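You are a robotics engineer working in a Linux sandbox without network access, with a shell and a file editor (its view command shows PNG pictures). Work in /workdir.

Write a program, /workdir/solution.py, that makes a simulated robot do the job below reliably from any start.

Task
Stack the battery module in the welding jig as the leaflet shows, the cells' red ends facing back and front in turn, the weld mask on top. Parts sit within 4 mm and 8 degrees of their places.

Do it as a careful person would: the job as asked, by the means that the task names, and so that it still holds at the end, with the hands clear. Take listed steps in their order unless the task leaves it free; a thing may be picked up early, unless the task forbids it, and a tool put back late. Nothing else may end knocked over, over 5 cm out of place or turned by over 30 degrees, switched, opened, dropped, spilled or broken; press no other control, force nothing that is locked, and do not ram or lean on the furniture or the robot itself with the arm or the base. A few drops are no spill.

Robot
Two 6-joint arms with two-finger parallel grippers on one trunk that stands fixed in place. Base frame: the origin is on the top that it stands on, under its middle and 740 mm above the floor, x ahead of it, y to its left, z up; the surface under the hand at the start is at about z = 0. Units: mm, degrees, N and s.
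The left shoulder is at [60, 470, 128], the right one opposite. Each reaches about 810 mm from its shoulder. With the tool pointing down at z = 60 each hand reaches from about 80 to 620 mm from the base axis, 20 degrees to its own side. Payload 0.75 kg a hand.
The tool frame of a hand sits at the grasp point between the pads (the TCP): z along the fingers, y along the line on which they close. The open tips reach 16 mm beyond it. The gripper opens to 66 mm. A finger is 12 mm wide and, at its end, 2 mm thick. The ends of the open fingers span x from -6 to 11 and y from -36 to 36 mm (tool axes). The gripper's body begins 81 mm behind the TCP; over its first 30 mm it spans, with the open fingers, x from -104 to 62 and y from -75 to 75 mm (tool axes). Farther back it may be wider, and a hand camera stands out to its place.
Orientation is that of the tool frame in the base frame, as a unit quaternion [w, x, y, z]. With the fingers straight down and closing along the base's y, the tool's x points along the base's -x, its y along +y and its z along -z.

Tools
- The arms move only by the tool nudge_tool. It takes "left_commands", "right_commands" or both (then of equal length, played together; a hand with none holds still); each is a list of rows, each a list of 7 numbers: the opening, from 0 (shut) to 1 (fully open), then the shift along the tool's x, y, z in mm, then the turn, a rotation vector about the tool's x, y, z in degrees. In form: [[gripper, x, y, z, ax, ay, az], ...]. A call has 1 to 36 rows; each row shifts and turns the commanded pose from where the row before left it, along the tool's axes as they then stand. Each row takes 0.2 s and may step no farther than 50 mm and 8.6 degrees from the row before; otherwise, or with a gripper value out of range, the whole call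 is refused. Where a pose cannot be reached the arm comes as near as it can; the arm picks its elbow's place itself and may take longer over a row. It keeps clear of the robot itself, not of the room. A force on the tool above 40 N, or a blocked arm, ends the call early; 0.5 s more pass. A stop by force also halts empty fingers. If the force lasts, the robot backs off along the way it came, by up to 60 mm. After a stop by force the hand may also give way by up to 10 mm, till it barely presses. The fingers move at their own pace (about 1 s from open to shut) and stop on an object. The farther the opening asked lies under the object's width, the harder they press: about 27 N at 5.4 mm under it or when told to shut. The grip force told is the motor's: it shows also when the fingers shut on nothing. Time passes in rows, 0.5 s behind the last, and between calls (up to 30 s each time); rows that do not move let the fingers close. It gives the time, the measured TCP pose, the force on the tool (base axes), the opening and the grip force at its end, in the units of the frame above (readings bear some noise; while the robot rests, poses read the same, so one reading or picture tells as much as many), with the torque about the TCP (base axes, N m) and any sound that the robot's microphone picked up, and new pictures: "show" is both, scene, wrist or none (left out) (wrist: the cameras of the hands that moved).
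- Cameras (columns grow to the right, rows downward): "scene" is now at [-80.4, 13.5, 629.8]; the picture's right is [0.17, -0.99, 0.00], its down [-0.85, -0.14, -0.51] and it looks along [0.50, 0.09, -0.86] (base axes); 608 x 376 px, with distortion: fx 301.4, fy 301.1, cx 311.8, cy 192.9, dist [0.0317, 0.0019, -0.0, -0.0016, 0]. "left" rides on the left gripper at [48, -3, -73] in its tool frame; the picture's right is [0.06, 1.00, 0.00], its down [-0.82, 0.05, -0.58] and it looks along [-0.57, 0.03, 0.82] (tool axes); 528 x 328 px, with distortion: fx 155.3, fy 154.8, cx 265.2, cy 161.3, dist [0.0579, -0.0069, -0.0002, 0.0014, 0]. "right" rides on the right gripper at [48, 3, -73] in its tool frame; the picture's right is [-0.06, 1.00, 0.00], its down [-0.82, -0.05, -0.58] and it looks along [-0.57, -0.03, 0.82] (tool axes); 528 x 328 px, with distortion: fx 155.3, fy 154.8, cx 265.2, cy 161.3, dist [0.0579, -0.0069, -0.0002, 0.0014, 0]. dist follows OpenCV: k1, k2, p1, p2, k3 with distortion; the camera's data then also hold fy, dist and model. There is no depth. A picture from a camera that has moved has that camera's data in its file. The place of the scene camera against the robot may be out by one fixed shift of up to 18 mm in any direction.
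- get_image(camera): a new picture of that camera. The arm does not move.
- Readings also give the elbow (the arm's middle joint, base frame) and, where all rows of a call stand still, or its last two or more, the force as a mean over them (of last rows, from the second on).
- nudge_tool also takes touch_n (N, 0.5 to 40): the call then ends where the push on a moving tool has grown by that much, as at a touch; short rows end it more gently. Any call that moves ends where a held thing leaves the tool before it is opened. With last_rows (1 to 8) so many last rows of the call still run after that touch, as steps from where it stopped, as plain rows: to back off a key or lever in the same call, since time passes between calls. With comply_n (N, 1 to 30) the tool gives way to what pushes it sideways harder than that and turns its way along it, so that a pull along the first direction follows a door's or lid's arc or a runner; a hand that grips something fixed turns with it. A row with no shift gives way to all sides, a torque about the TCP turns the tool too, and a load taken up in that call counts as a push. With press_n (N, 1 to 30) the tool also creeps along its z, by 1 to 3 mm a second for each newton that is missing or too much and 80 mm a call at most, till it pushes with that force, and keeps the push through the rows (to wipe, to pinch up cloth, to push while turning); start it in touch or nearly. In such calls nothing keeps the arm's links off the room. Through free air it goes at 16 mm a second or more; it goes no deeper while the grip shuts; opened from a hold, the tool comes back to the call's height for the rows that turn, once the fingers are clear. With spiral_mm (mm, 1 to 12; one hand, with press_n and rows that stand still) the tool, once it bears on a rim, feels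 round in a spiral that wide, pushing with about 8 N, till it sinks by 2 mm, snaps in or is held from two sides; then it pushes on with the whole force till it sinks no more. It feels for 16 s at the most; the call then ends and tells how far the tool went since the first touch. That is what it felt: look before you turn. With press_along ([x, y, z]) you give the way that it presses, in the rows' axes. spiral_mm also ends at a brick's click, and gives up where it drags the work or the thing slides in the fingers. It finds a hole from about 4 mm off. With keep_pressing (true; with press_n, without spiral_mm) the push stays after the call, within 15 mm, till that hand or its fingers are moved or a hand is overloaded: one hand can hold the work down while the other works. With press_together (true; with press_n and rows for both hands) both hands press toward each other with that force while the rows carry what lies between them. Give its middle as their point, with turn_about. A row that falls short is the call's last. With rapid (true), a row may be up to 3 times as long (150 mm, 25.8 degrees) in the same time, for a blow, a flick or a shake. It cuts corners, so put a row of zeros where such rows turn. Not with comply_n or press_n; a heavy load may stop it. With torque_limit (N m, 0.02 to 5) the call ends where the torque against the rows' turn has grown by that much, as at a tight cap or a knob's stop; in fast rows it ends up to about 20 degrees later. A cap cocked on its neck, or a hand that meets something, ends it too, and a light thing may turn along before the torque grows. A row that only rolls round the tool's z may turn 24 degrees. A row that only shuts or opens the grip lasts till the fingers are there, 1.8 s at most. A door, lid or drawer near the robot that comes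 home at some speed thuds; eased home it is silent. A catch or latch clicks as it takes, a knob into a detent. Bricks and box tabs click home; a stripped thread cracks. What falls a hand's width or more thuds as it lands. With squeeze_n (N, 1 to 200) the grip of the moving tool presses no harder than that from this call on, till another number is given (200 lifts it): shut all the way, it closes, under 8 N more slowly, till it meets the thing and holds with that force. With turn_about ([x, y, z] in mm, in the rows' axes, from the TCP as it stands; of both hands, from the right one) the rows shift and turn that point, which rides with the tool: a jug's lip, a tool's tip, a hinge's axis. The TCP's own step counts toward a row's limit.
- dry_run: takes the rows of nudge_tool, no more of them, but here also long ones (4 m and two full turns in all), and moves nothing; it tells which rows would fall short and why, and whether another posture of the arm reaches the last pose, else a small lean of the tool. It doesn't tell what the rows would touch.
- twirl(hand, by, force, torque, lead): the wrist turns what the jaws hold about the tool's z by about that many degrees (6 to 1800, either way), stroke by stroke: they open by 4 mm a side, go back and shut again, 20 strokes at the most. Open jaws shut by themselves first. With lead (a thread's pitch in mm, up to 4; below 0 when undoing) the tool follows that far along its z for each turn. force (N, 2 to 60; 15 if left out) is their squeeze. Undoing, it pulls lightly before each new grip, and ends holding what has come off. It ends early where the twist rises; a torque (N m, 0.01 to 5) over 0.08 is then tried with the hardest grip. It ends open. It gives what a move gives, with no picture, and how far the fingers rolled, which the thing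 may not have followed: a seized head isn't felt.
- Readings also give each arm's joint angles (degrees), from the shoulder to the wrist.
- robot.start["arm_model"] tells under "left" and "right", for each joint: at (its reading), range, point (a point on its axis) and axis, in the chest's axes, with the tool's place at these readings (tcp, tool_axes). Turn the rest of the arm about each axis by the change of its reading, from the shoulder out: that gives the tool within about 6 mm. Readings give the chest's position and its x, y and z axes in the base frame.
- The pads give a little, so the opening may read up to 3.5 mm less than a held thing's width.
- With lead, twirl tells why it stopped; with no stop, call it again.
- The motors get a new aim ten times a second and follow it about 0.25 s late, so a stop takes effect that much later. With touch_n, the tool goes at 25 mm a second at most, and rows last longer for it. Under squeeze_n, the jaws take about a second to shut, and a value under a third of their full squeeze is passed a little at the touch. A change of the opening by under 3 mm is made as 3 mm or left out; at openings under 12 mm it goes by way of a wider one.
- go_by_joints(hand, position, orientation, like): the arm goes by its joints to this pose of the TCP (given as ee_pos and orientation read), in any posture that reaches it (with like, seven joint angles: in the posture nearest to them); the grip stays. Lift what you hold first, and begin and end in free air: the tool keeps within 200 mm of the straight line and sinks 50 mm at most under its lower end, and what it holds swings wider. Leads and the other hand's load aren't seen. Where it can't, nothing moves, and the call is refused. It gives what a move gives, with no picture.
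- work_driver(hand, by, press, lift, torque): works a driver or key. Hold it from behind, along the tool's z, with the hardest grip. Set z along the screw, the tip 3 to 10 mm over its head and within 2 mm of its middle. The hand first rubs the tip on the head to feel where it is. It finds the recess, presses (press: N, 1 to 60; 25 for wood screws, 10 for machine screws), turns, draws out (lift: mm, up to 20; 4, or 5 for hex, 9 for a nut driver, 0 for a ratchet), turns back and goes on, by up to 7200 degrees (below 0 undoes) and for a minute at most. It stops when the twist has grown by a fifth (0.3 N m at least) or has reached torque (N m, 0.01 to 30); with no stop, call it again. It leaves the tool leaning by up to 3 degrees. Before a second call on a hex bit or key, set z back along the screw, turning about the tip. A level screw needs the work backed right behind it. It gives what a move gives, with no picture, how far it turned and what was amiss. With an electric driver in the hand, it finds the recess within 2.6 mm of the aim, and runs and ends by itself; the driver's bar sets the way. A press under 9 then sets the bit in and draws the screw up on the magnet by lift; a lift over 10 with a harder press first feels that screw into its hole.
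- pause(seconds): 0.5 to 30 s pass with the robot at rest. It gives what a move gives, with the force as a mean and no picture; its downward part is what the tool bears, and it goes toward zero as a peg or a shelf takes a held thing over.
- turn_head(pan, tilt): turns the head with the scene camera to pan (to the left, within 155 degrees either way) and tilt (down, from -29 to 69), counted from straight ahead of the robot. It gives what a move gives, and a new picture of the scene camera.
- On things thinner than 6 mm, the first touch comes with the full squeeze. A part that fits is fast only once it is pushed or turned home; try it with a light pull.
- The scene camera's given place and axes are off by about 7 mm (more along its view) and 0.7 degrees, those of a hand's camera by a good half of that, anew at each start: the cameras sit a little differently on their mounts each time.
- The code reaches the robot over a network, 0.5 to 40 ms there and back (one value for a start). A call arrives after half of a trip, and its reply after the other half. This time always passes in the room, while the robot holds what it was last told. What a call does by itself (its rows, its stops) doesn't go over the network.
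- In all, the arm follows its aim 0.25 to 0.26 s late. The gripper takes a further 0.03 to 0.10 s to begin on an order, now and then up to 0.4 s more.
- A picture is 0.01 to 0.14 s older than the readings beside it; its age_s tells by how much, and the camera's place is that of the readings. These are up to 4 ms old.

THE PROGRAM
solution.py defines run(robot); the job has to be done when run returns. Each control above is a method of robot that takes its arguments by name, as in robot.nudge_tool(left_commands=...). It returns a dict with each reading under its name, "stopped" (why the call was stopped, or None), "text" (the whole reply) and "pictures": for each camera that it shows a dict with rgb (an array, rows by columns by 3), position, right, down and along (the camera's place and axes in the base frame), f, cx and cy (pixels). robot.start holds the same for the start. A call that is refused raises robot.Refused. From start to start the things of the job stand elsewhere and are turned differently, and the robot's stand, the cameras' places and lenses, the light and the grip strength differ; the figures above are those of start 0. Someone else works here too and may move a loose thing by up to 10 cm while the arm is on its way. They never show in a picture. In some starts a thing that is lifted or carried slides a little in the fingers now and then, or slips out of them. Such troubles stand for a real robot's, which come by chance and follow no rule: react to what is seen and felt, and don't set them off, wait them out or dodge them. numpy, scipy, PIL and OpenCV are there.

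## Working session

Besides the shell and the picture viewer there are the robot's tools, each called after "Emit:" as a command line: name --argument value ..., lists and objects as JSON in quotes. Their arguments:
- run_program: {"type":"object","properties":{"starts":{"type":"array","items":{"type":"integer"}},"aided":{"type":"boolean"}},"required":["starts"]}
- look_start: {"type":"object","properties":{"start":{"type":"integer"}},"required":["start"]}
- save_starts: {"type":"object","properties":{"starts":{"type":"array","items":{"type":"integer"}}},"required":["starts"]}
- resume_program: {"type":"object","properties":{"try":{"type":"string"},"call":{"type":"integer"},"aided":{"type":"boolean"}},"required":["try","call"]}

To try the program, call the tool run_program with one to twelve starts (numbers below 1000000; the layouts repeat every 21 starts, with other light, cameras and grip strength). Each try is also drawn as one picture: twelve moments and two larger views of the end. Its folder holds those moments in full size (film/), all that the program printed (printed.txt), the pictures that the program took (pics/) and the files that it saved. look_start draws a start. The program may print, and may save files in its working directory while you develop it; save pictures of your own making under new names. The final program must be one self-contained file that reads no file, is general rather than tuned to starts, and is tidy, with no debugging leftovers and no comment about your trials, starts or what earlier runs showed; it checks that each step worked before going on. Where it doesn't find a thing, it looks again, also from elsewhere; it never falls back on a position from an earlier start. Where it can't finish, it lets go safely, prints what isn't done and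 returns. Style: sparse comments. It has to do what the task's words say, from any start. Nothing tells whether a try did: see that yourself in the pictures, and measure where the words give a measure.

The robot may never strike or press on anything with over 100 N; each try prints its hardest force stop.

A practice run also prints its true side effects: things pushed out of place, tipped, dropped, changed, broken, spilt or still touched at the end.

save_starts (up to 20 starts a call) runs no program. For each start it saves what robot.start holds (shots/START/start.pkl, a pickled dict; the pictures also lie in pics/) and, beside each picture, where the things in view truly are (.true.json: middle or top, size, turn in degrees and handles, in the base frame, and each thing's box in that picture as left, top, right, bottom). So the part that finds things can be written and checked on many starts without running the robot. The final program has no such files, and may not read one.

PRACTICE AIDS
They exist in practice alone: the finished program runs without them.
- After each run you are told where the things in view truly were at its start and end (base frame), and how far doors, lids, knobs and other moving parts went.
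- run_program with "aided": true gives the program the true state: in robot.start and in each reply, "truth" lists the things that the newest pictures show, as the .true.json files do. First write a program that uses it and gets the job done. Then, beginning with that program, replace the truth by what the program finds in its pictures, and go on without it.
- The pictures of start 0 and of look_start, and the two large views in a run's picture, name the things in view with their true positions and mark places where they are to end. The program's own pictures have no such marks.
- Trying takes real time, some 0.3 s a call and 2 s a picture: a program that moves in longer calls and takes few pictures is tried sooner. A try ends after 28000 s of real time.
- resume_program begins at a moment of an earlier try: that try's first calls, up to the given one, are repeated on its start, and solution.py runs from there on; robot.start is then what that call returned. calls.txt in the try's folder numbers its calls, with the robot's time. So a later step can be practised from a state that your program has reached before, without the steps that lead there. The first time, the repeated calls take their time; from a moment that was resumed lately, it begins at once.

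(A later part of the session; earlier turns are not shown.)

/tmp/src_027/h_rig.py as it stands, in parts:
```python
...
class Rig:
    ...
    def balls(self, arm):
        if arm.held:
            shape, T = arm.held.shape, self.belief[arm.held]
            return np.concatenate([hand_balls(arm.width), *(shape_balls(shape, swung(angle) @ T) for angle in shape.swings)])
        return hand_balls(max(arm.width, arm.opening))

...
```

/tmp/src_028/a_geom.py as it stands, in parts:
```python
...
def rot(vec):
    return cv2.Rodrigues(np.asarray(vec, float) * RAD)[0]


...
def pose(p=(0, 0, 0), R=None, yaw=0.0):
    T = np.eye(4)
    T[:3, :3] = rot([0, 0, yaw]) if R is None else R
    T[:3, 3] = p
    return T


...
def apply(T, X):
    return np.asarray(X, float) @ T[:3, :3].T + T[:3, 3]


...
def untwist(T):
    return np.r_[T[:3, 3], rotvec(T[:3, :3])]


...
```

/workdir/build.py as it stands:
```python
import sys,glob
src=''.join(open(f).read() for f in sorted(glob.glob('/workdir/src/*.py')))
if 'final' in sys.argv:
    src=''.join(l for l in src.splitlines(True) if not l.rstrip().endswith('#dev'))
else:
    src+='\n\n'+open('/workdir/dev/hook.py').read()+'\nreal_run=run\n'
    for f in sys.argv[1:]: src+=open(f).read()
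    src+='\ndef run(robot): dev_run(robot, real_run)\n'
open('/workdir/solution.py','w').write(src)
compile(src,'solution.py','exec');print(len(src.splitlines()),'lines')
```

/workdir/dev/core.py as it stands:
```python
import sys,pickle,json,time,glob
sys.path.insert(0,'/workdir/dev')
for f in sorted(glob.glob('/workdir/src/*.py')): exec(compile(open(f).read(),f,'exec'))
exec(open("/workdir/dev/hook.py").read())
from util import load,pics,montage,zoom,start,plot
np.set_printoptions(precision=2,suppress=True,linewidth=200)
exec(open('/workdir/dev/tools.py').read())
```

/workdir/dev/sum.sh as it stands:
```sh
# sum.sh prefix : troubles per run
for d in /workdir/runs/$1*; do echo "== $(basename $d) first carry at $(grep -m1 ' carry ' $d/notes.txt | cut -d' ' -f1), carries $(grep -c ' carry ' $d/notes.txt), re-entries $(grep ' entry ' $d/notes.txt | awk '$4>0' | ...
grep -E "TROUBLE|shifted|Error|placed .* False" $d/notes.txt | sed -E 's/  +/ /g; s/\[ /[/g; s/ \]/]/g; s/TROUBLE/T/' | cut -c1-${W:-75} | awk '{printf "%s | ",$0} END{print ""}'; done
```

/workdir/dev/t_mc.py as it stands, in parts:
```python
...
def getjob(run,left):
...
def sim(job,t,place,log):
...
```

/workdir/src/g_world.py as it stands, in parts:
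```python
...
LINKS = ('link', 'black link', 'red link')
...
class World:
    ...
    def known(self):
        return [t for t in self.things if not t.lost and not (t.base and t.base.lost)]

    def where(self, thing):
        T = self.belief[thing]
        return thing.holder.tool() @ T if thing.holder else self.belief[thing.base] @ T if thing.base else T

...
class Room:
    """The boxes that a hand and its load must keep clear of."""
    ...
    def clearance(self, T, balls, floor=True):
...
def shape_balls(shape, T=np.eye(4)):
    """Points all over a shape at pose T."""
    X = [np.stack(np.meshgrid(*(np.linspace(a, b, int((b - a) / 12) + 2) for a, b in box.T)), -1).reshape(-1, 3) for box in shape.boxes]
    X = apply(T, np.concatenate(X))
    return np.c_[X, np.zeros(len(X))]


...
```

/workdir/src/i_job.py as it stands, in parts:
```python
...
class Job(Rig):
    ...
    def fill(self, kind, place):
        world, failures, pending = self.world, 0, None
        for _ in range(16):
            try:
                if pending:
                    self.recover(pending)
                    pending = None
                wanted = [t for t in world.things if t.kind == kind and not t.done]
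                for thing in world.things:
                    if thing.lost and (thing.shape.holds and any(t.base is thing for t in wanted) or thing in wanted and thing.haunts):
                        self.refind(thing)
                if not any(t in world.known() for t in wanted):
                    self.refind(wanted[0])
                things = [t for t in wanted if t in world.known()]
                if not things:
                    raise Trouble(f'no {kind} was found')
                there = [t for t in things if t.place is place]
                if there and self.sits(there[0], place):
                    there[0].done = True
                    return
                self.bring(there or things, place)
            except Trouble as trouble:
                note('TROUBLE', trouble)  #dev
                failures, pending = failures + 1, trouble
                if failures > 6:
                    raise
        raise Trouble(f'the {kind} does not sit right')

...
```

```bash
cd /workdir/dev; cat > t_mv.py <<'EOF'
from t_mc import *
kind=sys.argv[1];n=int(sys.argv[2]);seed=int(sys.argv[3]);only=[int(x) for x in sys.argv[4:]]
runs=['028_start%d'%i for i in(43,49,69,72,54,68,60,61,57)]+['027_start%d'%i for i in (33,44,45,46,47,48,51,53,55) if os.path.exists('/workdir/runs/027_start%d'%i)];ok=tot=0
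for i in only or range(n):
    rng=np.random.default_rng(seed*1000+i);run=runs[i%len(runs)]
    job=getjob(run,{'link':8,'carrier':9,'mask':1,'tray':15,'rack':20}[kind])
    if not job: continue
    w=job.world
    ts=[t for t in w.known() if t.kind in(LINKS if kind=='link' else(kind,)) and not t.done];t=ts[rng.integers(len(ts))]
    room=Room(w,[t]+[x for x in w.things if x.base is t]);balls=shape_balls(t.shape);T0=w.where(t)
    for k in range(200):
        a=rng.uniform(0,360);T=pose(rot([0,0,a])[:,0]*rng.uniform(50,100))@T0;X=apply(T,balls[:,:3])
        if room.clearance(T,balls,floor=False)>12 and X[:,0].min()>-20 and np.abs(X[:,1]).max()<600: break
    else: continue
    job.belief.value[t]=T;log=[];t0=time.time();res=True
    for u in [x for x in w.things if x.base is t] or [t]:
        k,place=next((k,p) for k,p in job.todo if k==u.kind);job.todo.remove((k,place))
        res&=sim(job,u,place,log)
    ok+=res;tot+=1
    if not res or len(log)>4 and kind not in('tray','rack'): print(i,run,t.kind,untwist(T0)[:2].round(),untwist(T)[[0,1,5]].round(),'jig',job.belief[job.jig][:2,3].round(),'OK' if res else 'FAIL',' '.join(log),'dry',job.robot.dry,f'{time.time()-t0:.0f}s',flush=True)
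print(kind,ok,tot)
EOF
(timeout 570 python t_mv.py link 150 0 > /tmp/mc1.txt 2>&1 &  (for k in carrier mask; do timeout 200 python t_mv.py $k 50 0; done; timeout 100 python t_mv.py rack 15 0;  timeout 100 python t_mv.py tray 15 0) > /tmp/mc2.txt 2>&1; wait); cat /tmp/mc1.txt /tmp/mc2.txt | sed -E 's/  +/ /g' | cut -c1-200
```

```text
link 150 150
carrier 46 46
mask 42 42
rack 15 15
tray 15 15
```

```bash
cd /workdir; sed -i 's/if failures > 6:/if failures > 8:/; s/for _ in range(16):/for _ in range(18):/' src/i_job.py; python build.py
```

```text
2221 lines
```

Emit:
run_program --starts '[52,58,59,63,64,65,66,70,71,73,74,75]'

```text
start 52: the program ran to its end; ended at 1486 s after 1097 calls; force stops 0; side effects: none; picture: runs/031_start52/film.png
truly, at the start (base frame, mm): small battery cell middle [312.0, 336.0, 65.0], turned -81.0 degrees; small battery cell middle [323.0, 275.0, 65.0], turned -81.0 degrees; small battery cell middle [333.0, 214.0, 65.0], turned -81.0 degrees; small battery cell middle [415.0, 353.0, 65.0], turned -81.0 degrees; small battery cell middle [425.0, 292.0, 65.0], turned -81.0 degrees; small battery cell middle [435.0, 231.0, 65.0], turned -81.0 degrees; insulating plate middle [390.0, -199.0, 57.0], turned -87.0 degrees; insulating plate middle [392.0, -235.0, 57.0], turned -87.0 degrees; insulating plate middle [393.0, -271.0, 57.0], turned -87.0 degrees; insulating plate middle [395.0, -307.0, 57.0], turned -87.0 degrees; insulating plate middle [397.0, -343.0, 57.0], turned -87.0 degrees; link carrier middle [189.0, -308.0, 7.0], turned -10.0 degrees; cell link middle [364.0, 52.0, 8.0], turned -104.0 degrees; cell link middle [86.0, -169.0, 8.0], turned 58.0 degrees; cell link middle [426.0,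 65.0, 8.0], turned -35.0 degrees; cell link middle [433.0, -463.0, 8.0], turned 40.0 degrees
truly, at the end (base frame, mm): small battery cell middle [248.0, 50.0, 72.0], turned -90.0 degrees; small battery cell middle [248.0, -14.0, 72.0], turned -90.0 degrees; small battery cell middle [248.0, -79.0, 72.0], turned -90.0 degrees; small battery cell middle [248.0, 19.0, 72.0], turned 90.0 degrees; small battery cell middle [249.0, -46.0, 72.0], turned 90.0 degrees; small battery cell middle [248.0, -110.0, 72.0], turned 90.0 degrees; insulating plate middle [248.0, -94.0, 63.0], turned -90.0 degrees; insulating plate middle [249.0, -62.0, 63.0], turned -90.0 degrees; insulating plate middle [248.0, -30.0, 63.0], turned -90.0 degrees; insulating plate middle [248.0, 2.0, 63.0], turned -90.0 degrees; insulating plate middle [248.0, 35.0, 63.0], turned 90.0 degrees; link carrier middle [248.0, -29.0, 127.0], turned -90.0 degrees; cell link middle [230.0, 2.0, 132.0], turned -90.0 degrees; cell link middle [231.0, -62.0, 132.0], turned 90.0 degrees; black end lug middle [231.0, 66.0, 132.0], turned -90.0 degrees; red end lug middle [230.0, -126.0, 132.0], turned 90.0 degrees
calls 1097 wall 1616 cpu 127

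start 58: the program ran to its end; ended at 1758 s after 1238 calls; force stops 0; side effects: none; picture: runs/031_start58/film.png
truly, at the start (base frame, mm): small battery cell middle [321.0, 390.0, 65.0], turned -94.0 degrees; small battery cell middle [317.0, 328.0, 65.0], turned -94.0 degrees; small battery cell middle [313.0, 267.0, 65.0], turned -94.0 degrees; small battery cell middle [425.0, 383.0, 65.0], turned -94.0 degrees; small battery cell middle [421.0, 322.0, 65.0], turned -94.0 degrees; small battery cell middle [417.0, 260.0, 65.0], turned -94.0 degrees; insulating plate middle [405.0, -209.0, 57.0], turned -84.0 degrees; insulating plate middle [409.0, -245.0, 57.0], turned -84.0 degrees; insulating plate middle [413.0, -281.0, 57.0], turned -84.0 degrees; insulating plate middle [417.0, -317.0, 57.0], turned -84.0 degrees; insulating plate middle [421.0, -352.0, 57.0], turned -84.0 degrees; link carrier middle [257.0, -304.0, 7.0], turned -102.0 degrees; cell link middle [354.0, 22.0, 8.0], turned -164.0 degrees; cell link middle [355.0, -24.0, 8.0], turned 176.0 degrees; cell link middle [345.0, 131.0, 8.0], turned 34.0 degrees; cell link middle [162.0, -236.0, 8.0], turned -103.0 degrees
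truly, at the end (base frame, mm): small battery cell middle [247.0, 100.0, 72.0], turned -90.0 degrees; small battery cell middle [248.0, 36.0, 72.0], turned -90.0 degrees; small battery cell middle [247.0, -27.0, 72.0], turned -90.0 degrees; small battery cell middle [248.0, 69.0, 72.0], turned 90.0 degrees; small battery cell middle [248.0, 4.0, 72.0], turned 90.0 degrees; small battery cell middle [248.0, -61.0, 72.0], turned 90.0 degrees; link carrier middle [248.0, 21.0, 127.0], turned -90.0 degrees; cell link middle [230.0, -12.0, 132.0], turned 90.0 degrees; cell link middle [230.0, 53.0, 132.0], turned -90.0 degrees; black end lug middle [230.0, 116.0, 132.0], turned -90.0 degrees; red end lug middle [230.0, -76.0, 132.0], turned 91.0 degrees; weld mask middle [248.0, 20.0, 148.0], turned -90.0 degrees; foam cell tray middle [366.0, 325.0, 11.0], turned -94.0 degrees; slotted rack middle [413.0, -282.0, 15.0], turned -84.0 degrees
calls 1238 wall 1904 cpu 131

start 59: the program ran to its end; ended at 1762 s after 980 calls; force stops 0; side effects: none; picture: runs/031_start59/film.png
truly, at the start (base frame, mm): small battery cell middle [309.0, 358.0, 65.0], turned -87.0 degrees; small battery cell middle [312.0, 296.0, 65.0], turned -87.0 degrees; small battery cell middle [315.0, 235.0, 65.0], turned -87.0 degrees; small battery cell middle [413.0, 364.0, 65.0], turned -87.0 degrees; small battery cell middle [416.0, 302.0, 65.0], turned -87.0 degrees; small battery cell middle [419.0, 240.0, 65.0], turned -87.0 degrees; insulating plate middle [383.0, -237.0, 57.0], turned -88.0 degrees; insulating plate middle [384.0, -273.0, 57.0], turned -88.0 degrees; insulating plate middle [385.0, -309.0, 57.0], turned -88.0 degrees; insulating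 plate middle [386.0, -345.0, 57.0], turned -88.0 degrees; insulating plate middle [388.0, -381.0, 57.0], turned -88.0 degrees; link carrier middle [89.0, -268.0, 7.0], turned -46.0 degrees; cell link middle [460.0, -472.0, 8.0], turned 109.0 degrees; cell link middle [267.0, -440.0, 8.0], turned 129.0 degrees; cell link middle [358.0, -111.0, 8.0], turned -173.0 degrees; cell link middle [434.0, -92.0, 8.0], turned -137.0 degrees
truly, at the end (base frame, mm): small battery cell middle [248.0, 51.0, 72.0], turned -90.0 degrees; small battery cell middle [248.0, -15.0, 72.0], turned -90.0 degrees; small battery cell middle [178.0, -6.0, 29.0], turned 0.0 degrees; small battery cell middle [248.0, -77.0, 72.0], turned -90.0 degrees; small battery cell middle [248.0, 19.0, 72.0], turned 90.0 degrees; small battery cell middle [248.0, -46.0, 72.0], turned 90.0 degrees; insulating plate middle [248.0, -95.0, 63.0], turned -90.0 degrees; insulating plate middle [247.0, -62.0, 63.0], turned -90.0 degrees; insulating plate middle [248.0, -30.0, 63.0], turned -90.0 degrees; insulating plate middle [249.0, 2.0, 63.0], turned -90.0 degrees; insulating plate middle [248.0, 35.0, 63.0], turned 90.0 degrees; link carrier middle [89.0, -268.0, 7.0], turned -46.0 degrees; cell link middle [460.0, -472.0, 8.0], turned 109.0 degrees; cell link middle [267.0, -440.0, 8.0], turned 129.0 degrees; cell link middle [358.0, -111.0, 8.0], turned -173.0 degrees; cell link middle [434.0, -92.0, 8.0], turned -137.0 degrees
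Stopped because no hand can bring the cell to its place. Not placed: cell, carrier, link, link, link, link, link, black link, red link, mask.
calls 980 wall 1729 cpu 226

start 63: the program ran to its end; ended at 1615 s after 1099 calls; force stops 0; side effects: none; picture: runs/031_start63/film.png
truly, at the start (base frame, mm): small battery cell middle [363.0, 453.0, 65.0], turned -88.0 degrees; small battery cell middle [366.0, 391.0, 65.0], turned -88.0 degrees; small battery cell middle [368.0, 329.0, 65.0], turned -88.0 degrees; small battery cell middle [467.0, 457.0, 65.0], turned -88.0 degrees; small battery cell middle [469.0, 395.0, 65.0], turned -88.0 degrees; small battery cell middle [472.0, 333.0, 65.0], turned -88.0 degrees; insulating plate middle [412.0, -143.0, 57.0], turned -92.0 degrees; insulating plate middle [411.0, -179.0, 57.0], turned -92.0 degrees; insulating plate middle [410.0, -215.0, 57.0], turned -92.0 degrees; insulating plate middle [408.0, -251.0, 57.0], turned -92.0 degrees; insulating plate middle [407.0, -287.0, 57.0], turned -92.0 degrees; link carrier middle [169.0, -305.0, 7.0], turned -166.0 degrees; cell link middle [319.0, 43.0, 8.0], turned 73.0 degrees; cell link middle [434.0, 14.0, 8.0], turned -130.0 degrees; cell link middle [259.0, -181.0, 8.0], turned 126.0 degrees; cell link middle [417.0, -82.0, 8.0], turned 140.0 degrees
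truly, at the end (base frame, mm): small battery cell middle [249.0, 150.0, 72.0], turned -90.0 degrees; small battery cell middle [248.0, 86.0, 72.0], turned -90.0 degrees; small battery cell middle [249.0, 21.0, 72.0], turned -90.0 degrees; small battery cell middle [248.0, 118.0, 72.0], turned 90.0 degrees; small battery cell middle [249.0, 54.0, 72.0], turned 90.0 degrees; small battery cell middle [248.0, -10.0, 72.0], turned 90.0 degrees; insulating plate middle [248.0, 5.0, 63.0], turned -90.0 degrees; insulating plate middle [249.0, 38.0, 63.0], turned 90.0 degrees; insulating plate middle [248.0, 70.0, 63.0], turned -90.0 degrees; insulating plate middle [248.0, 102.0, 63.0], turned -90.0 degrees; insulating plate middle [249.0, 134.0, 63.0], turned -90.0 degrees; link carrier middle [248.0, 71.0, 127.0], turned -90.0 degrees; cell link middle [231.0, 103.0, 132.0], turned -90.0 degrees; cell link middle [231.0, 38.0, 132.0], turned 90.0 degrees; black end lug middle [232.0, 166.0, 132.0], turned 90.0 degrees; red end lug middle [229.0, -26.0, 132.0], turned -90.0 degrees
calls 1099 wall 1694 cpu 117

start 64: the program ran to its end; ended at 1723 s after 1397 calls; force stops 0; side effects: none; picture: runs/031_start64/film.png
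truly, at the start (base frame, mm): small battery cell middle [281.0, 269.0, 65.0], turned -89.0 degrees; small battery cell middle [282.0, 207.0, 65.0], turned -89.0 degrees; small battery cell middle [283.0, 145.0, 65.0], turned -89.0 degrees; small battery cell middle [385.0, 271.0, 65.0], turned -89.0 degrees; small battery cell middle [386.0, 209.0, 65.0], turned -89.0 degrees; small battery cell middle [387.0, 147.0, 65.0], turned -89.0 degrees; insulating plate middle [286.0, -351.0, 57.0], turned -78.0 degrees; insulating plate middle [293.0, -386.0, 57.0], turned -78.0 degrees; insulating plate middle [301.0, -421.0, 57.0], turned -78.0 degrees; insulating plate middle [309.0, -456.0, 57.0], turned -78.0 degrees; insulating plate middle [316.0, -491.0, 57.0], turned -78.0 degrees; link carrier middle [191.0, -376.0, 7.0], turned -91.0 degrees; cell link middle [386.0, -36.0, 8.0], turned -144.0 degrees; cell link middle [342.0, -172.0, 8.0], turned -67.0 degrees; cell link middle [503.0, -391.0, 8.0], turned -136.0 degrees; cell link middle [110.0, -357.0, 8.0], turned 158.0 degrees
truly, at the end (base frame, mm): small battery cell middle [198.0, 0.0, 72.0], turned -90.0 degrees; small battery cell middle [198.0, -63.0, 72.0], turned -90.0 degrees; small battery cell middle [198.0, -31.0, 72.0], turned 90.0 degrees; small battery cell middle [198.0, -129.0, 72.0], turned -90.0 degrees; small battery cell middle [198.0, -97.0, 72.0], turned 90.0 degrees; small battery cell middle [198.0, -160.0, 72.0], turned 90.0 degrees; insulating plate middle [199.0, -112.0, 63.0], turned -90.0 degrees; insulating plate middle [198.0, -48.0, 63.0], turned -90.0 degrees; insulating plate middle [198.0, -80.0, 63.0], turned -90.0 degrees; insulating plate middle [198.0,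 -144.0, 63.0], turned -90.0 degrees; link carrier middle [198.0, -80.0, 127.0], turned -90.0 degrees; cell link middle [181.0, -46.0, 132.0], turned -91.0 degrees; cell link middle [181.0, -113.0, 132.0], turned -90.0 degrees; black end lug middle [181.0, 16.0, 132.0], turned -90.0 degrees; red end lug middle [181.0, -176.0, 132.0], turned -90.0 degrees; weld mask middle [198.0, -81.0, 148.0], turned -90.0 degrees
calls 1397 wall 2124 cpu 145

start 65: the program ran to its end; ended at 1680 s after 1186 calls; force stops 0; side effects: none; picture: runs/031_start65/film.png
truly, at the start (base frame, mm): small battery cell middle [290.0, 306.0, 65.0], turned -87.0 degrees; small battery cell middle [293.0, 244.0, 65.0], turned -87.0 degrees; small battery cell middle [297.0, 182.0, 65.0], turned -87.0 degrees; small battery cell middle [394.0, 312.0, 65.0], turned -87.0 degrees; small battery cell middle [397.0, 250.0, 65.0], turned -87.0 degrees; small battery cell middle [401.0, 188.0, 65.0], turned -87.0 degrees; insulating plate middle [385.0, -238.0, 57.0], turned -93.0 degrees; insulating plate middle [384.0, -274.0, 57.0], turned -93.0 degrees; insulating plate middle [382.0, -310.0, 57.0], turned -93.0 degrees; insulating plate middle [380.0, -346.0, 57.0], turned -93.0 degrees; insulating plate middle [378.0, -382.0, 57.0], turned -93.0 degrees; link carrier middle [109.0, -287.0, 7.0], turned -37.0 degrees; cell link middle [65.0, 48.0, 8.0], turned 91.0 degrees; cell link middle [350.0, 19.0, 8.0], turned 35.0 degrees; cell link middle [55.0, -138.0, 8.0], turned -151.0 degrees; cell link middle [328.0, -57.0, 8.0], turned 162.0 degrees
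truly, at the end (base frame, mm): small battery cell middle [198.0, 51.0, 72.0], turned -90.0 degrees; small battery cell middle [198.0, -13.0, 72.0], turned -90.0 degrees; small battery cell middle [198.0, 19.0, 72.0], turned 90.0 degrees; small battery cell middle [198.0, -78.0, 72.0], turned -90.0 degrees; small battery cell middle [198.0, -46.0, 72.0], turned 90.0 degrees; small battery cell middle [198.0, -110.0, 72.0], turned 90.0 degrees; insulating plate middle [198.0, -94.0, 63.0], turned 90.0 degrees; insulating plate middle [199.0, -62.0, 63.0], turned 90.0 degrees; insulating plate middle [198.0, -30.0, 63.0], turned 90.0 degrees; insulating plate middle [198.0, 2.0, 63.0], turned 90.0 degrees; link carrier middle [198.0, -29.0, 127.0], turned -90.0 degrees; cell link middle [179.0, -63.0, 132.0], turned 90.0 degrees; cell link middle [179.0, 2.0, 132.0], turned -90.0 degrees; black end lug middle [179.0, 66.0, 132.0], turned 90.0 degrees; red end lug middle [180.0, -125.0, 132.0], turned -90.0 degrees; weld mask middle [198.0, -30.0, 148.0], turned 90.0 degrees
calls 1186 wall 1812 cpu 133

start 66: the program ran to its end; ended at 1495 s after 1009 calls; force stops 0; side effects: none; picture: runs/031_start66/film.png
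truly, at the start (base frame, mm): small battery cell middle [341.0, 406.0, 65.0], turned -93.0 degrees; small battery cell middle [338.0, 344.0, 65.0], turned -93.0 degrees; small battery cell middle [334.0, 282.0, 65.0], turned -93.0 degrees; small battery cell middle [445.0, 400.0, 65.0], turned -93.0 degrees; small battery cell middle [442.0, 338.0, 65.0], turned -93.0 degrees; small battery cell middle [438.0, 276.0, 65.0], turned -93.0 degrees; insulating plate middle [402.0, -177.0, 57.0], turned -88.0 degrees; insulating plate middle [403.0, -213.0, 57.0], turned -88.0 degrees; insulating plate middle [405.0, -249.0, 57.0], turned -88.0 degrees; insulating plate middle [406.0, -285.0, 57.0], turned -88.0 degrees; insulating plate middle [408.0, -321.0, 57.0], turned -88.0 degrees; link carrier middle [201.0, -285.0, 7.0], turned -91.0 degrees; cell link middle [488.0, -261.0, 8.0], turned -132.0 degrees; cell link middle [33.0, -178.0, 8.0], turned -73.0 degrees; cell link middle [316.0, -309.0, 8.0], turned 180.0 degrees; cell link middle [377.0, -16.0, 8.0], turned -33.0 degrees
truly, at the end (base frame, mm): small battery cell middle [248.0, 101.0, 72.0], turned -90.0 degrees; small battery cell middle [248.0, 36.0, 72.0], turned -90.0 degrees; small battery cell middle [248.0, -28.0, 72.0], turned -90.0 degrees; small battery cell middle [248.0, 67.0, 72.0], turned 90.0 degrees; small battery cell middle [249.0, 3.0, 72.0], turned 90.0 degrees; small battery cell middle [248.0, -60.0, 72.0], turned 90.0 degrees; insulating plate middle [249.0, -44.0, 63.0], turned -90.0 degrees; insulating plate middle [248.0, -12.0, 63.0], turned -90.0 degrees; insulating plate middle [248.0, 20.0, 63.0], turned -90.0 degrees; insulating plate middle [248.0, 84.0, 63.0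], turned -90.0 degrees; link carrier middle [248.0, 20.0, 127.0], turned -90.0 degrees; cell link middle [231.0, -13.0, 132.0], turned 90.0 degrees; cell link middle [231.0, 51.0, 132.0], turned -90.0 degrees; black end lug middle [229.0, 116.0, 132.0], turned -90.0 degrees; red end lug middle [229.0, -77.0, 132.0], turned 90.0 degrees; weld mask middle [248.0, 20.0, 148.0], turned 90.0 degrees
calls 1009 wall 1588 cpu 110

start 70: the program ran to its end; ended at 1764 s after 1212 calls; force stops 0; side effects: none; picture: runs/031_start70/film.png
truly, at the start (base frame, mm): small battery cell middle [318.0, 434.0, 65.0], turned -91.0 degrees; small battery cell middle [317.0, 372.0, 65.0], turned -91.0 degrees; small battery cell middle [317.0, 310.0, 65.0], turned -91.0 degrees; small battery cell middle [422.0, 433.0, 65.0], turned -91.0 degrees; small battery cell middle [421.0, 371.0, 65.0], turned -91.0 degrees; small battery cell middle [421.0, 309.0, 65.0], turned -91.0 degrees; insulating plate middle [416.0, -117.0, 57.0], turned -85.0 degrees; insulating plate middle [419.0, -152.0, 57.0], turned -85.0 degrees; insulating plate middle [422.0, -188.0, 57.0], turned -85.0 degrees; insulating plate middle [426.0, -224.0, 57.0], turned -85.0 degrees; insulating plate middle [429.0, -260.0, 57.0], turned -85.0 degrees; link carrier middle [51.0, -242.0, 7.0], turned -98.0 degrees; cell link middle [400.0, 0.0, 8.0], turned 92.0 degrees; cell link middle [375.0, -446.0, 8.0], turned 170.0 degrees; cell link middle [389.0, 80.0, 8.0], turned 148.0 degrees; cell link middle [250.0, -163.0, 8.0], turned -36.0 degrees
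truly, at the end (base frame, mm): small battery cell middle [248.0, 151.0, 72.0], turned -90.0 degrees; small battery cell middle [248.0, 86.0, 72.0], turned -90.0 degrees; small battery cell middle [248.0, 22.0, 72.0], turned -90.0 degrees; small battery cell middle [248.0, 118.0, 72.0], turned 90.0 degrees; small battery cell middle [249.0, 53.0, 72.0], turned 90.0 degrees; small battery cell middle [249.0, -10.0, 72.0], turned 90.0 degrees; insulating plate middle [249.0, 6.0, 63.0], turned -90.0 degrees; insulating plate middle [249.0, 38.0, 63.0], turned 90.0 degrees; insulating plate middle [248.0, 70.0, 63.0], turned -90.0 degrees; insulating plate middle [248.0, 102.0, 63.0], turned -90.0 degrees; insulating plate middle [247.0, 134.0, 63.0], turned -90.0 degrees; link carrier middle [248.0, 70.0, 127.0], turned -90.0 degrees; cell link middle [231.0, 38.0, 132.0], turned 90.0 degrees; cell link middle [231.0, 101.0, 132.0], turned -90.0 degrees; black end lug middle [230.0, 167.0, 132.0], turned -90.0 degrees; red end lug middle [230.0, -27.0, 132.0], turned -91.0 degrees
calls 1212 wall 1991 cpu 144

start 71: the program ran to its end; ended at 1620 s after 1065 calls; force stops 0; side effects: none; picture: runs/031_start71/film.png
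truly, at the start (base frame, mm): small battery cell middle [320.0, 443.0, 65.0], turned -93.0 degrees; small battery cell middle [317.0, 381.0, 65.0], turned -93.0 degrees; small battery cell middle [314.0, 319.0, 65.0], turned -93.0 degrees; small battery cell middle [424.0, 438.0, 65.0], turned -93.0 degrees; small battery cell middle [421.0, 376.0, 65.0], turned -93.0 degrees; small battery cell middle [418.0, 314.0, 65.0], turned -93.0 degrees; insulating plate middle [362.0, -179.0, 57.0], turned -71.0 degrees; insulating plate middle [374.0, -213.0, 57.0], turned -71.0 degrees; insulating plate middle [385.0, -247.0, 57.0], turned -71.0 degrees; insulating plate middle [397.0, -281.0, 57.0], turned -71.0 degrees; insulating plate middle [409.0, -315.0, 57.0], turned -71.0 degrees; link carrier middle [213.0, -335.0, 7.0], turned 88.0 degrees; cell link middle [383.0, 76.0, 8.0], turned -180.0 degrees; cell link middle [417.0, 21.0, 8.0], turned 103.0 degrees; cell link middle [426.0, -393.0, 8.0], turned 164.0 degrees; cell link middle [357.0, -31.0, 8.0], turned 30.0 degrees
truly, at the end (base frame, mm): small battery cell middle [248.0, 150.0, 72.0], turned -90.0 degrees; small battery cell middle [249.0, 86.0, 72.0], turned -90.0 degrees; small battery cell middle [248.0, 22.0, 72.0], turned -90.0 degrees; small battery cell middle [248.0, 118.0, 72.0], turned 90.0 degrees; small battery cell middle [248.0, 54.0, 72.0], turned 90.0 degrees; small battery cell middle [248.0, -11.0, 72.0], turned 90.0 degrees; insulating plate middle [249.0, 5.0, 63.0], turned -90.0 degrees; insulating plate middle [248.0, 38.0, 63.0], turned -90.0 degrees; insulating plate middle [249.0, 70.0, 63.0], turned -90.0 degrees; insulating plate middle [248.0, 102.0, 63.0], turned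 -90.0 degrees; insulating plate middle [248.0, 134.0, 63.0], turned -90.0 degrees; link carrier middle [248.0, 71.0, 127.0], turned -90.0 degrees; cell link middle [230.0, 103.0, 132.0], turned -90.0 degrees; cell link middle [230.0, 38.0, 132.0], turned -90.0 degrees; cell link middle [266.0, 6.0, 132.0], turned 90.0 degrees; black end lug middle [230.0, 166.0, 132.0], turned -90.0 degrees
calls 1065 wall 1775 cpu 134

start 73: the program ran to its end; ended at 1313 s after 999 calls; force stops 0; side effects: none; picture: runs/031_start73/film.png
truly, at the start (base frame, mm): small battery cell middle [313.0, 336.0, 65.0], turned -81.0 degrees; small battery cell middle [323.0, 275.0, 65.0], turned -81.0 degrees; small battery cell middle [333.0, 214.0, 65.0], turned -81.0 degrees; small battery cell middle [415.0, 353.0, 65.0], turned -81.0 degrees; small battery cell middle [425.0, 292.0, 65.0], turned -81.0 degrees; small battery cell middle [435.0, 231.0, 65.0], turned -81.0 degrees; insulating plate middle [390.0, -200.0, 57.0], turned -87.0 degrees; insulating plate middle [392.0, -236.0, 57.0], turned -87.0 degrees; insulating plate middle [393.0, -272.0, 57.0], turned -87.0 degrees; insulating plate middle [395.0, -308.0, 57.0], turned -87.0 degrees; insulating plate middle [396.0, -343.0, 57.0], turned -87.0 degrees; link carrier middle [189.0, -308.0, 7.0], turned -10.0 degrees; cell link middle [364.0, 52.0, 8.0], turned -104.0 degrees; cell link middle [86.0, -169.0, 8.0], turned 58.0 degrees; cell link middle [426.0, 65.0, 8.0], turned -35.0 degrees; cell link middle [433.0, -464.0, 8.0], turned 40.0 degrees
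truly, at the end (base frame, mm): small battery cell middle [248.0, 51.0, 72.0], turned -90.0 degrees; small battery cell middle [248.0, -15.0, 72.0], turned -90.0 degrees; small battery cell middle [248.0, -78.0, 72.0], turned -90.0 degrees; small battery cell middle [248.0, 17.0, 72.0], turned 90.0 degrees; small battery cell middle [248.0, -47.0, 72.0], turned 90.0 degrees; small battery cell middle [248.0, -110.0, 72.0], turned 90.0 degrees; insulating plate middle [248.0, -94.0, 63.0], turned -90.0 degrees; insulating plate middle [247.0, 34.0, 63.0], turned 90.0 degrees; link carrier middle [248.0, -30.0, 127.0], turned -90.0 degrees; cell link middle [230.0, 1.0, 132.0], turned 91.0 degrees; cell link middle [229.0, -62.0, 132.0], turned 90.0 degrees; black end lug middle [230.0, 66.0, 132.0], turned -89.0 degrees; red end lug middle [230.0, -126.0, 132.0], turned 90.0 degrees; weld mask middle [248.0, -30.0, 148.0], turned 90.0 degrees; foam cell tray middle [372.0, 284.0, 11.0], turned -81.0 degrees; slotted rack middle [393.0, -273.0, 15.0], turned -87.0 degrees
calls 999 wall 1426 cpu 103

start 74: the program ran to its end; ended at 1488 s after 1034 calls; force stops 0; side effects: none; picture: runs/031_start74/film.png
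truly, at the start (base frame, mm): small battery cell middle [319.0, 343.0, 65.0], turned -86.0 degrees; small battery cell middle [324.0, 282.0, 65.0], turned -86.0 degrees; small battery cell middle [328.0, 220.0, 65.0], turned -86.0 degrees; small battery cell middle [423.0, 351.0, 65.0], turned -86.0 degrees; small battery cell middle [427.0, 289.0, 65.0], turned -86.0 degrees; small battery cell middle [432.0, 228.0, 65.0], turned -86.0 degrees; insulating plate middle [409.0, -234.0, 57.0], turned -92.0 degrees; insulating plate middle [408.0, -270.0, 57.0], turned -92.0 degrees; insulating plate middle [407.0, -305.0, 57.0], turned -92.0 degrees; insulating plate middle [405.0, -341.0, 57.0], turned -92.0 degrees; insulating plate middle [404.0, -377.0, 57.0], turned -92.0 degrees; link carrier middle [272.0, -459.0, 7.0], turned 88.0 degrees; cell link middle [336.0, -30.0, 8.0], turned 105.0 degrees; cell link middle [373.0, -153.0, 8.0], turned 58.0 degrees; cell link middle [396.0, -478.0, 8.0], turned 27.0 degrees; cell link middle [484.0, -282.0, 8.0], turned -78.0 degrees
truly, at the end (base frame, mm): small battery cell middle [248.0, 50.0, 72.0], turned -90.0 degrees; small battery cell middle [248.0, -15.0, 72.0], turned -90.0 degrees; small battery cell middle [248.0, -78.0, 72.0], turned -90.0 degrees; small battery cell middle [248.0, 18.0, 72.0], turned 90.0 degrees; small battery cell middle [248.0, -46.0, 72.0], turned 90.0 degrees; small battery cell middle [248.0, -110.0, 72.0], turned 90.0 degrees; insulating plate middle [249.0, -94.0, 63.0], turned -90.0 degrees; insulating plate middle [249.0, -62.0, 63.0], turned -90.0 degrees; insulating plate middle [247.0, 2.0, 63.0], turned -90.0 degrees; insulating plate middle [248.0, 35.0, 63.0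], turned 90.0 degrees; link carrier middle [248.0, -30.0, 127.0], turned -90.0 degrees; cell link middle [231.0, 1.0, 132.0], turned 90.0 degrees; cell link middle [267.0, -94.0, 132.0], turned 90.0 degrees; cell link middle [231.0, -61.0, 132.0], turned -90.0 degrees; black end lug middle [230.0, 65.0, 132.0], turned -90.0 degrees; red end lug middle [231.0, -127.0, 132.0], turned 91.0 degrees
calls 1034 wall 1607 cpu 126

start 75: the program ran to its end; ended at 1661 s after 1454 calls; force stops 0; side effects: none; picture: runs/031_start75/film.png
truly, at the start (base frame, mm): small battery cell middle [337.0, 312.0, 65.0], turned -91.0 degrees; small battery cell middle [336.0, 250.0, 65.0], turned -91.0 degrees; small battery cell middle [335.0, 188.0, 65.0], turned -91.0 degrees; small battery cell middle [441.0, 310.0, 65.0], turned -91.0 degrees; small battery cell middle [440.0, 248.0, 65.0], turned -91.0 degrees; small battery cell middle [439.0, 186.0, 65.0], turned -91.0 degrees; insulating plate middle [366.0, -181.0, 57.0], turned -85.0 degrees; insulating plate middle [369.0, -217.0, 57.0], turned -85.0 degrees; insulating plate middle [372.0, -253.0, 57.0], turned -85.0 degrees; insulating plate middle [375.0, -289.0, 57.0], turned -85.0 degrees; insulating plate middle [378.0, -325.0, 57.0], turned -85.0 degrees; link carrier middle [63.0, -252.0, 7.0], turned 117.0 degrees; cell link middle [355.0, -432.0, 8.0], turned 165.0 degrees; cell link middle [463.0, -411.0, 8.0], turned 176.0 degrees; cell link middle [457.0, -117.0, 8.0], turned -121.0 degrees; cell link middle [357.0, -66.0, 8.0], turned -157.0 degrees
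truly, at the end (base frame, mm): small battery cell middle [248.0, 50.0, 72.0], turned -90.0 degrees; small battery cell middle [248.0, -14.0, 72.0], turned -90.0 degrees; small battery cell middle [248.0, -78.0, 72.0], turned -90.0 degrees; small battery cell middle [248.0, 18.0, 72.0], turned 90.0 degrees; small battery cell middle [249.0, -46.0, 72.0], turned 90.0 degrees; small battery cell middle [248.0, -110.0, 72.0], turned 90.0 degrees; insulating plate middle [249.0, -95.0, 63.0], turned -90.0 degrees; insulating plate middle [248.0, -62.0, 63.0], turned -90.0 degrees; insulating plate middle [248.0, 35.0, 63.0], turned 90.0 degrees; link carrier middle [248.0, -30.0, 127.0], turned -90.0 degrees; cell link middle [230.0, 2.0, 132.0], turned -90.0 degrees; cell link middle [230.0, -63.0, 132.0], turned 90.0 degrees; black end lug middle [229.0, 67.0, 132.0], turned 90.0 degrees; red end lug middle [230.0, -126.0, 132.0], turned -89.0 degrees; weld mask middle [248.0, -30.0, 148.0], turned 90.0 degrees; slotted rack middle [372.0, -253.0, 15.0], turned -85.0 degrees
calls 1454 wall 1896 cpu 124
```

```bash
cd /workdir; ls; W=100 bash dev/sum.sh 031 | head -150
```

```text
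build.py
dev
pics
runs
shots
solution.py
src
start0
== 031_start52 first carry at 50, carries 23, re-entries 0, seats 23
82 shifted plate right 0.48 0.56 [2.3 0.1 -1.3 -0.3 -0.8 0.1] [] 8.31 | 240 shifted plate right 0.42 0.55 [-0.2 -0. -3.3 0.3 0.2 -0.] [np.float64(5.00490003013806)] 18.21 | 305 shifted cell left 0.22 0.62 [-0.1 -0. 6.1 -0.2 0.4 0.] [] 62.63 | 319 shifted cell left 0.18 0.63 [-0. 0. 6.1 -0.1 0.2 0.] [] 56.95 | 838 T the fingers did not get the link | 857 shifted link left 0.36 0.52 [2.1 0. -0.2 -0. -1.3 -0.1] [] 11.55 | 1021 T the mask sits askew in the fingers | 1025 shifted mask left 0.18 0.52 [-0.1 -0. 6.3 -0.1 -0.1 0.1] [] 39.46 | 
== 031_start58 first carry at 69, carries 27, re-entries 5, seats 25
383 shifted plate left 0.61 0.71 [0.4 0.3 3.6 -0. 0.5 -0.] [np.float64(2.696769872843685)] 0.80 | 720 T the carrier is not where it should be | 744 T the carrier faces the other way | 1148 shifted black link left 0.39 0.57 [-0.7 0.1 1.5 -0. -0.5 -0.] [] 1.79 | 
== 031_start59 first carry at 58, carries 13, re-entries 1, seats 12
92 shifted plate right 0.51 0.60 [-0.1 0.1 -0.3 -0.2 -6.5 0.] [np.float64(-19.303786685168145)] -19. | 112 shifted plate right 0.46 0.65 [-0.3 -0.3 10.5 0. -0.4 0.2] [] 19.76 | 142 shifted plate right 0.43 0.68 [-2. -0.3 15.8 0.2 -0.5 0.1] [] 9.80 | 439 T the left arm stopped: stopped in row 17 (left hand): the held thing left the tool; the command | 786 T the cell is not where it should be | 871 T no cell was found | 960 T no cell was found | 972 T no hand can bring the cell to its place | 973 T no hand can bring the cell to its place | 974 T no hand can bring the cell to its place | 975 T no hand can bring the cell to its place | 976 T no hand can bring the cell to its place | 977 T no hand can bring the cell to its place | 
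== 031_start63 first carry at 55, carries 24, re-entries 2, seats 23
83 shifted plate left 0.59 0.65 [0.1 -0.2 -0.1 0.1 -0.3 0.] [np.float64(1.802829123017247)] 3.26 | 239 shifted plate left 0.71 0.76 [0.9 -0.2 0.7 0. -0.2 0.1] [np.float64(-0.09456482855954818)] 1.06 | 253 shifted plate left 0.74 0.80 [0.9 -0.2 1. -0. -0.1 0.1] [np.float64(1.010678273990706)] 2.18 | 325 shifted plate left 0.63 0.68 [0.2 -0.2 -0.5 0. -0.3 -0.] [np.float64(0.9180819550612114)] 2.35 | 836 T the left arm stopped: left hand out of reach, approached as far as the arm can | 
== 031_start64 first carry at 95, carries 24, re-entries 3, seats 43
835 shifted link right 0.42 0.57 [3. 0.3 -1.6 -0. -9.2 0.1] [] 13.41 | 1294 T the red link does not go down | 
== 031_start65 first carry at 79, carries 24, re-entries 4, seats 26
82 T the plate is not where it should be | 316 shifted plate left 0.51 0.66 [-2.2 -0.1 1.3 -0. 3.7 -0.] [np.float64(6.481083590249554)] 14.84 | 
== 031_start66 first carry at 75, carries 21, re-entries 3, seats 23
143 shifted plate left 0.61 0.74 [1.1 -0.2 -0. -0.6 -5.9 -0.3] [] 5.64 | 186 shifted plate left 0.62 0.75 [-1.7 0.2 6.7 0. -0.3 0.] [np.float64(13.951502079873102)] 12.91 | 186 shifted plate right 0.50 0.70 [1.3 0.1 2.4 -0.4 3.6 0.3] [np.float64(-4.697632454091842)] 5.90 | 
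== 031_start70 first carry at 54, carries 28, re-entries 4, seats 33
58 T the plate is not where it should be | 149 shifted plate left 0.56 0.66 [0.7 0.1 -0.6 0.7 1. 0.4] [] 3.86 | 200 shifted plate left 0.59 0.66 [4.4 0. -3. -0.2 -3. 0.] [] 4.42 | 204 shifted plate right 0.31 0.53 [-4.3 0. 1.4 -0.1 3.2 0.] [np.float64(5.50612340963113)] 20.70 | 266 shifted plate left 0.44 0.61 [0.9 -0.2 0.1 -1.2 -13.8 -0.2] [np.float64(-42.67850955171003)] -34 | 269 shifted plate left 0.56 0.69 [-0.1 -0. 0.1 -0.9 -0.2 -0.1] [np.float64(2.472943177664888)] 6.83 | 298 shifted plate right 0.29 0.52 [-3.8 -0.1 2.2 0.2 3. 0.] [np.float64(7.817181810826192)] 23.11 | 393 shifted plate left 0.58 0.66 [-0. -0. 0.7 -0. -0.7 -0.1] [np.float64(5.453582565479273)] 5.22 | 787 T the link is not where it should be | 1092 T the left arm stopped: left hand out of reach, approached as far as the arm can | 
== 031_start71 first carry at 51, carries 24, re-entries 2, seats 25
66 shifted plate right 0.53 0.67 [0.4 -0. 3.9 0. -0.8 0.2] [np.float64(3.499835564616518)] 7.16 | 74 shifted plate left 0.42 0.53 [0.3 -0. 4.2 0.1 0.4 0.1] [np.float64(0.4711678348184307)] -1.01 | 146 shifted plate right 0.52 0.72 [0.3 -0.2 11.5 -0.1 0.2 -0.] [] 17.83 | 173 shifted plate right 0.59 0.66 [0.2 0. -0.4 0.5 0.8 -0.2] [] 2.25 | 200 shifted plate left 0.45 0.57 [-0.3 0.1 0.1 -0.8 0.3 0.1] [np.float64(2.7250987061012317)] 6.38 | 504 shifted cell left 0.26 0.66 [-0.1 0. 5.4 0.1 -0.1 0.1] [] 62.63 | 641 shifted carrier right 0.28 0.49 [1.2 -0. 3.4 0.3 2.3 -0.1] [] 25.63 | 
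== 031_start73 first carry at 50, carries 21, re-entries 1, seats 22
71 shifted plate left 0.76 0.81 [0.4 0. 1.2 0. 0.1 -0.1] [np.float64(0.15382234727307065)] 0.54 | 
== 031_start74 first carry at 75, carries 22, re-entries 2, seats 21
115 shifted plate left 0.75 0.80 [0.2 -0. 0.8 0. 0.5 -0.1] [np.float64(0.25188496595653476)] 8.33 | 962 T the mask is not where it should be | 
== 031_start75 first carry at 46, carries 25, re-entries 5, seats 23
84 shifted plate right 0.54 0.60 [-1.3 -0.1 2.2 -0.1 -12.1 0.2] [] 3.95 | 257 shifted plate left 0.55 0.67 [0.2 -0.3 4.5 0. -0.2 0.] [np.float64(22.489416411080768)] 20.85 | 257 shifted plate right 0.53 0.70 [-0.3 -0. 5.6 -0.1 -0.3 0.1] [np.float64(9.752103097370895)] 20.88 | 545 T the cell slipped out | 560 T the cell slipped out | 1242 T the black link is not where it should be | 
```

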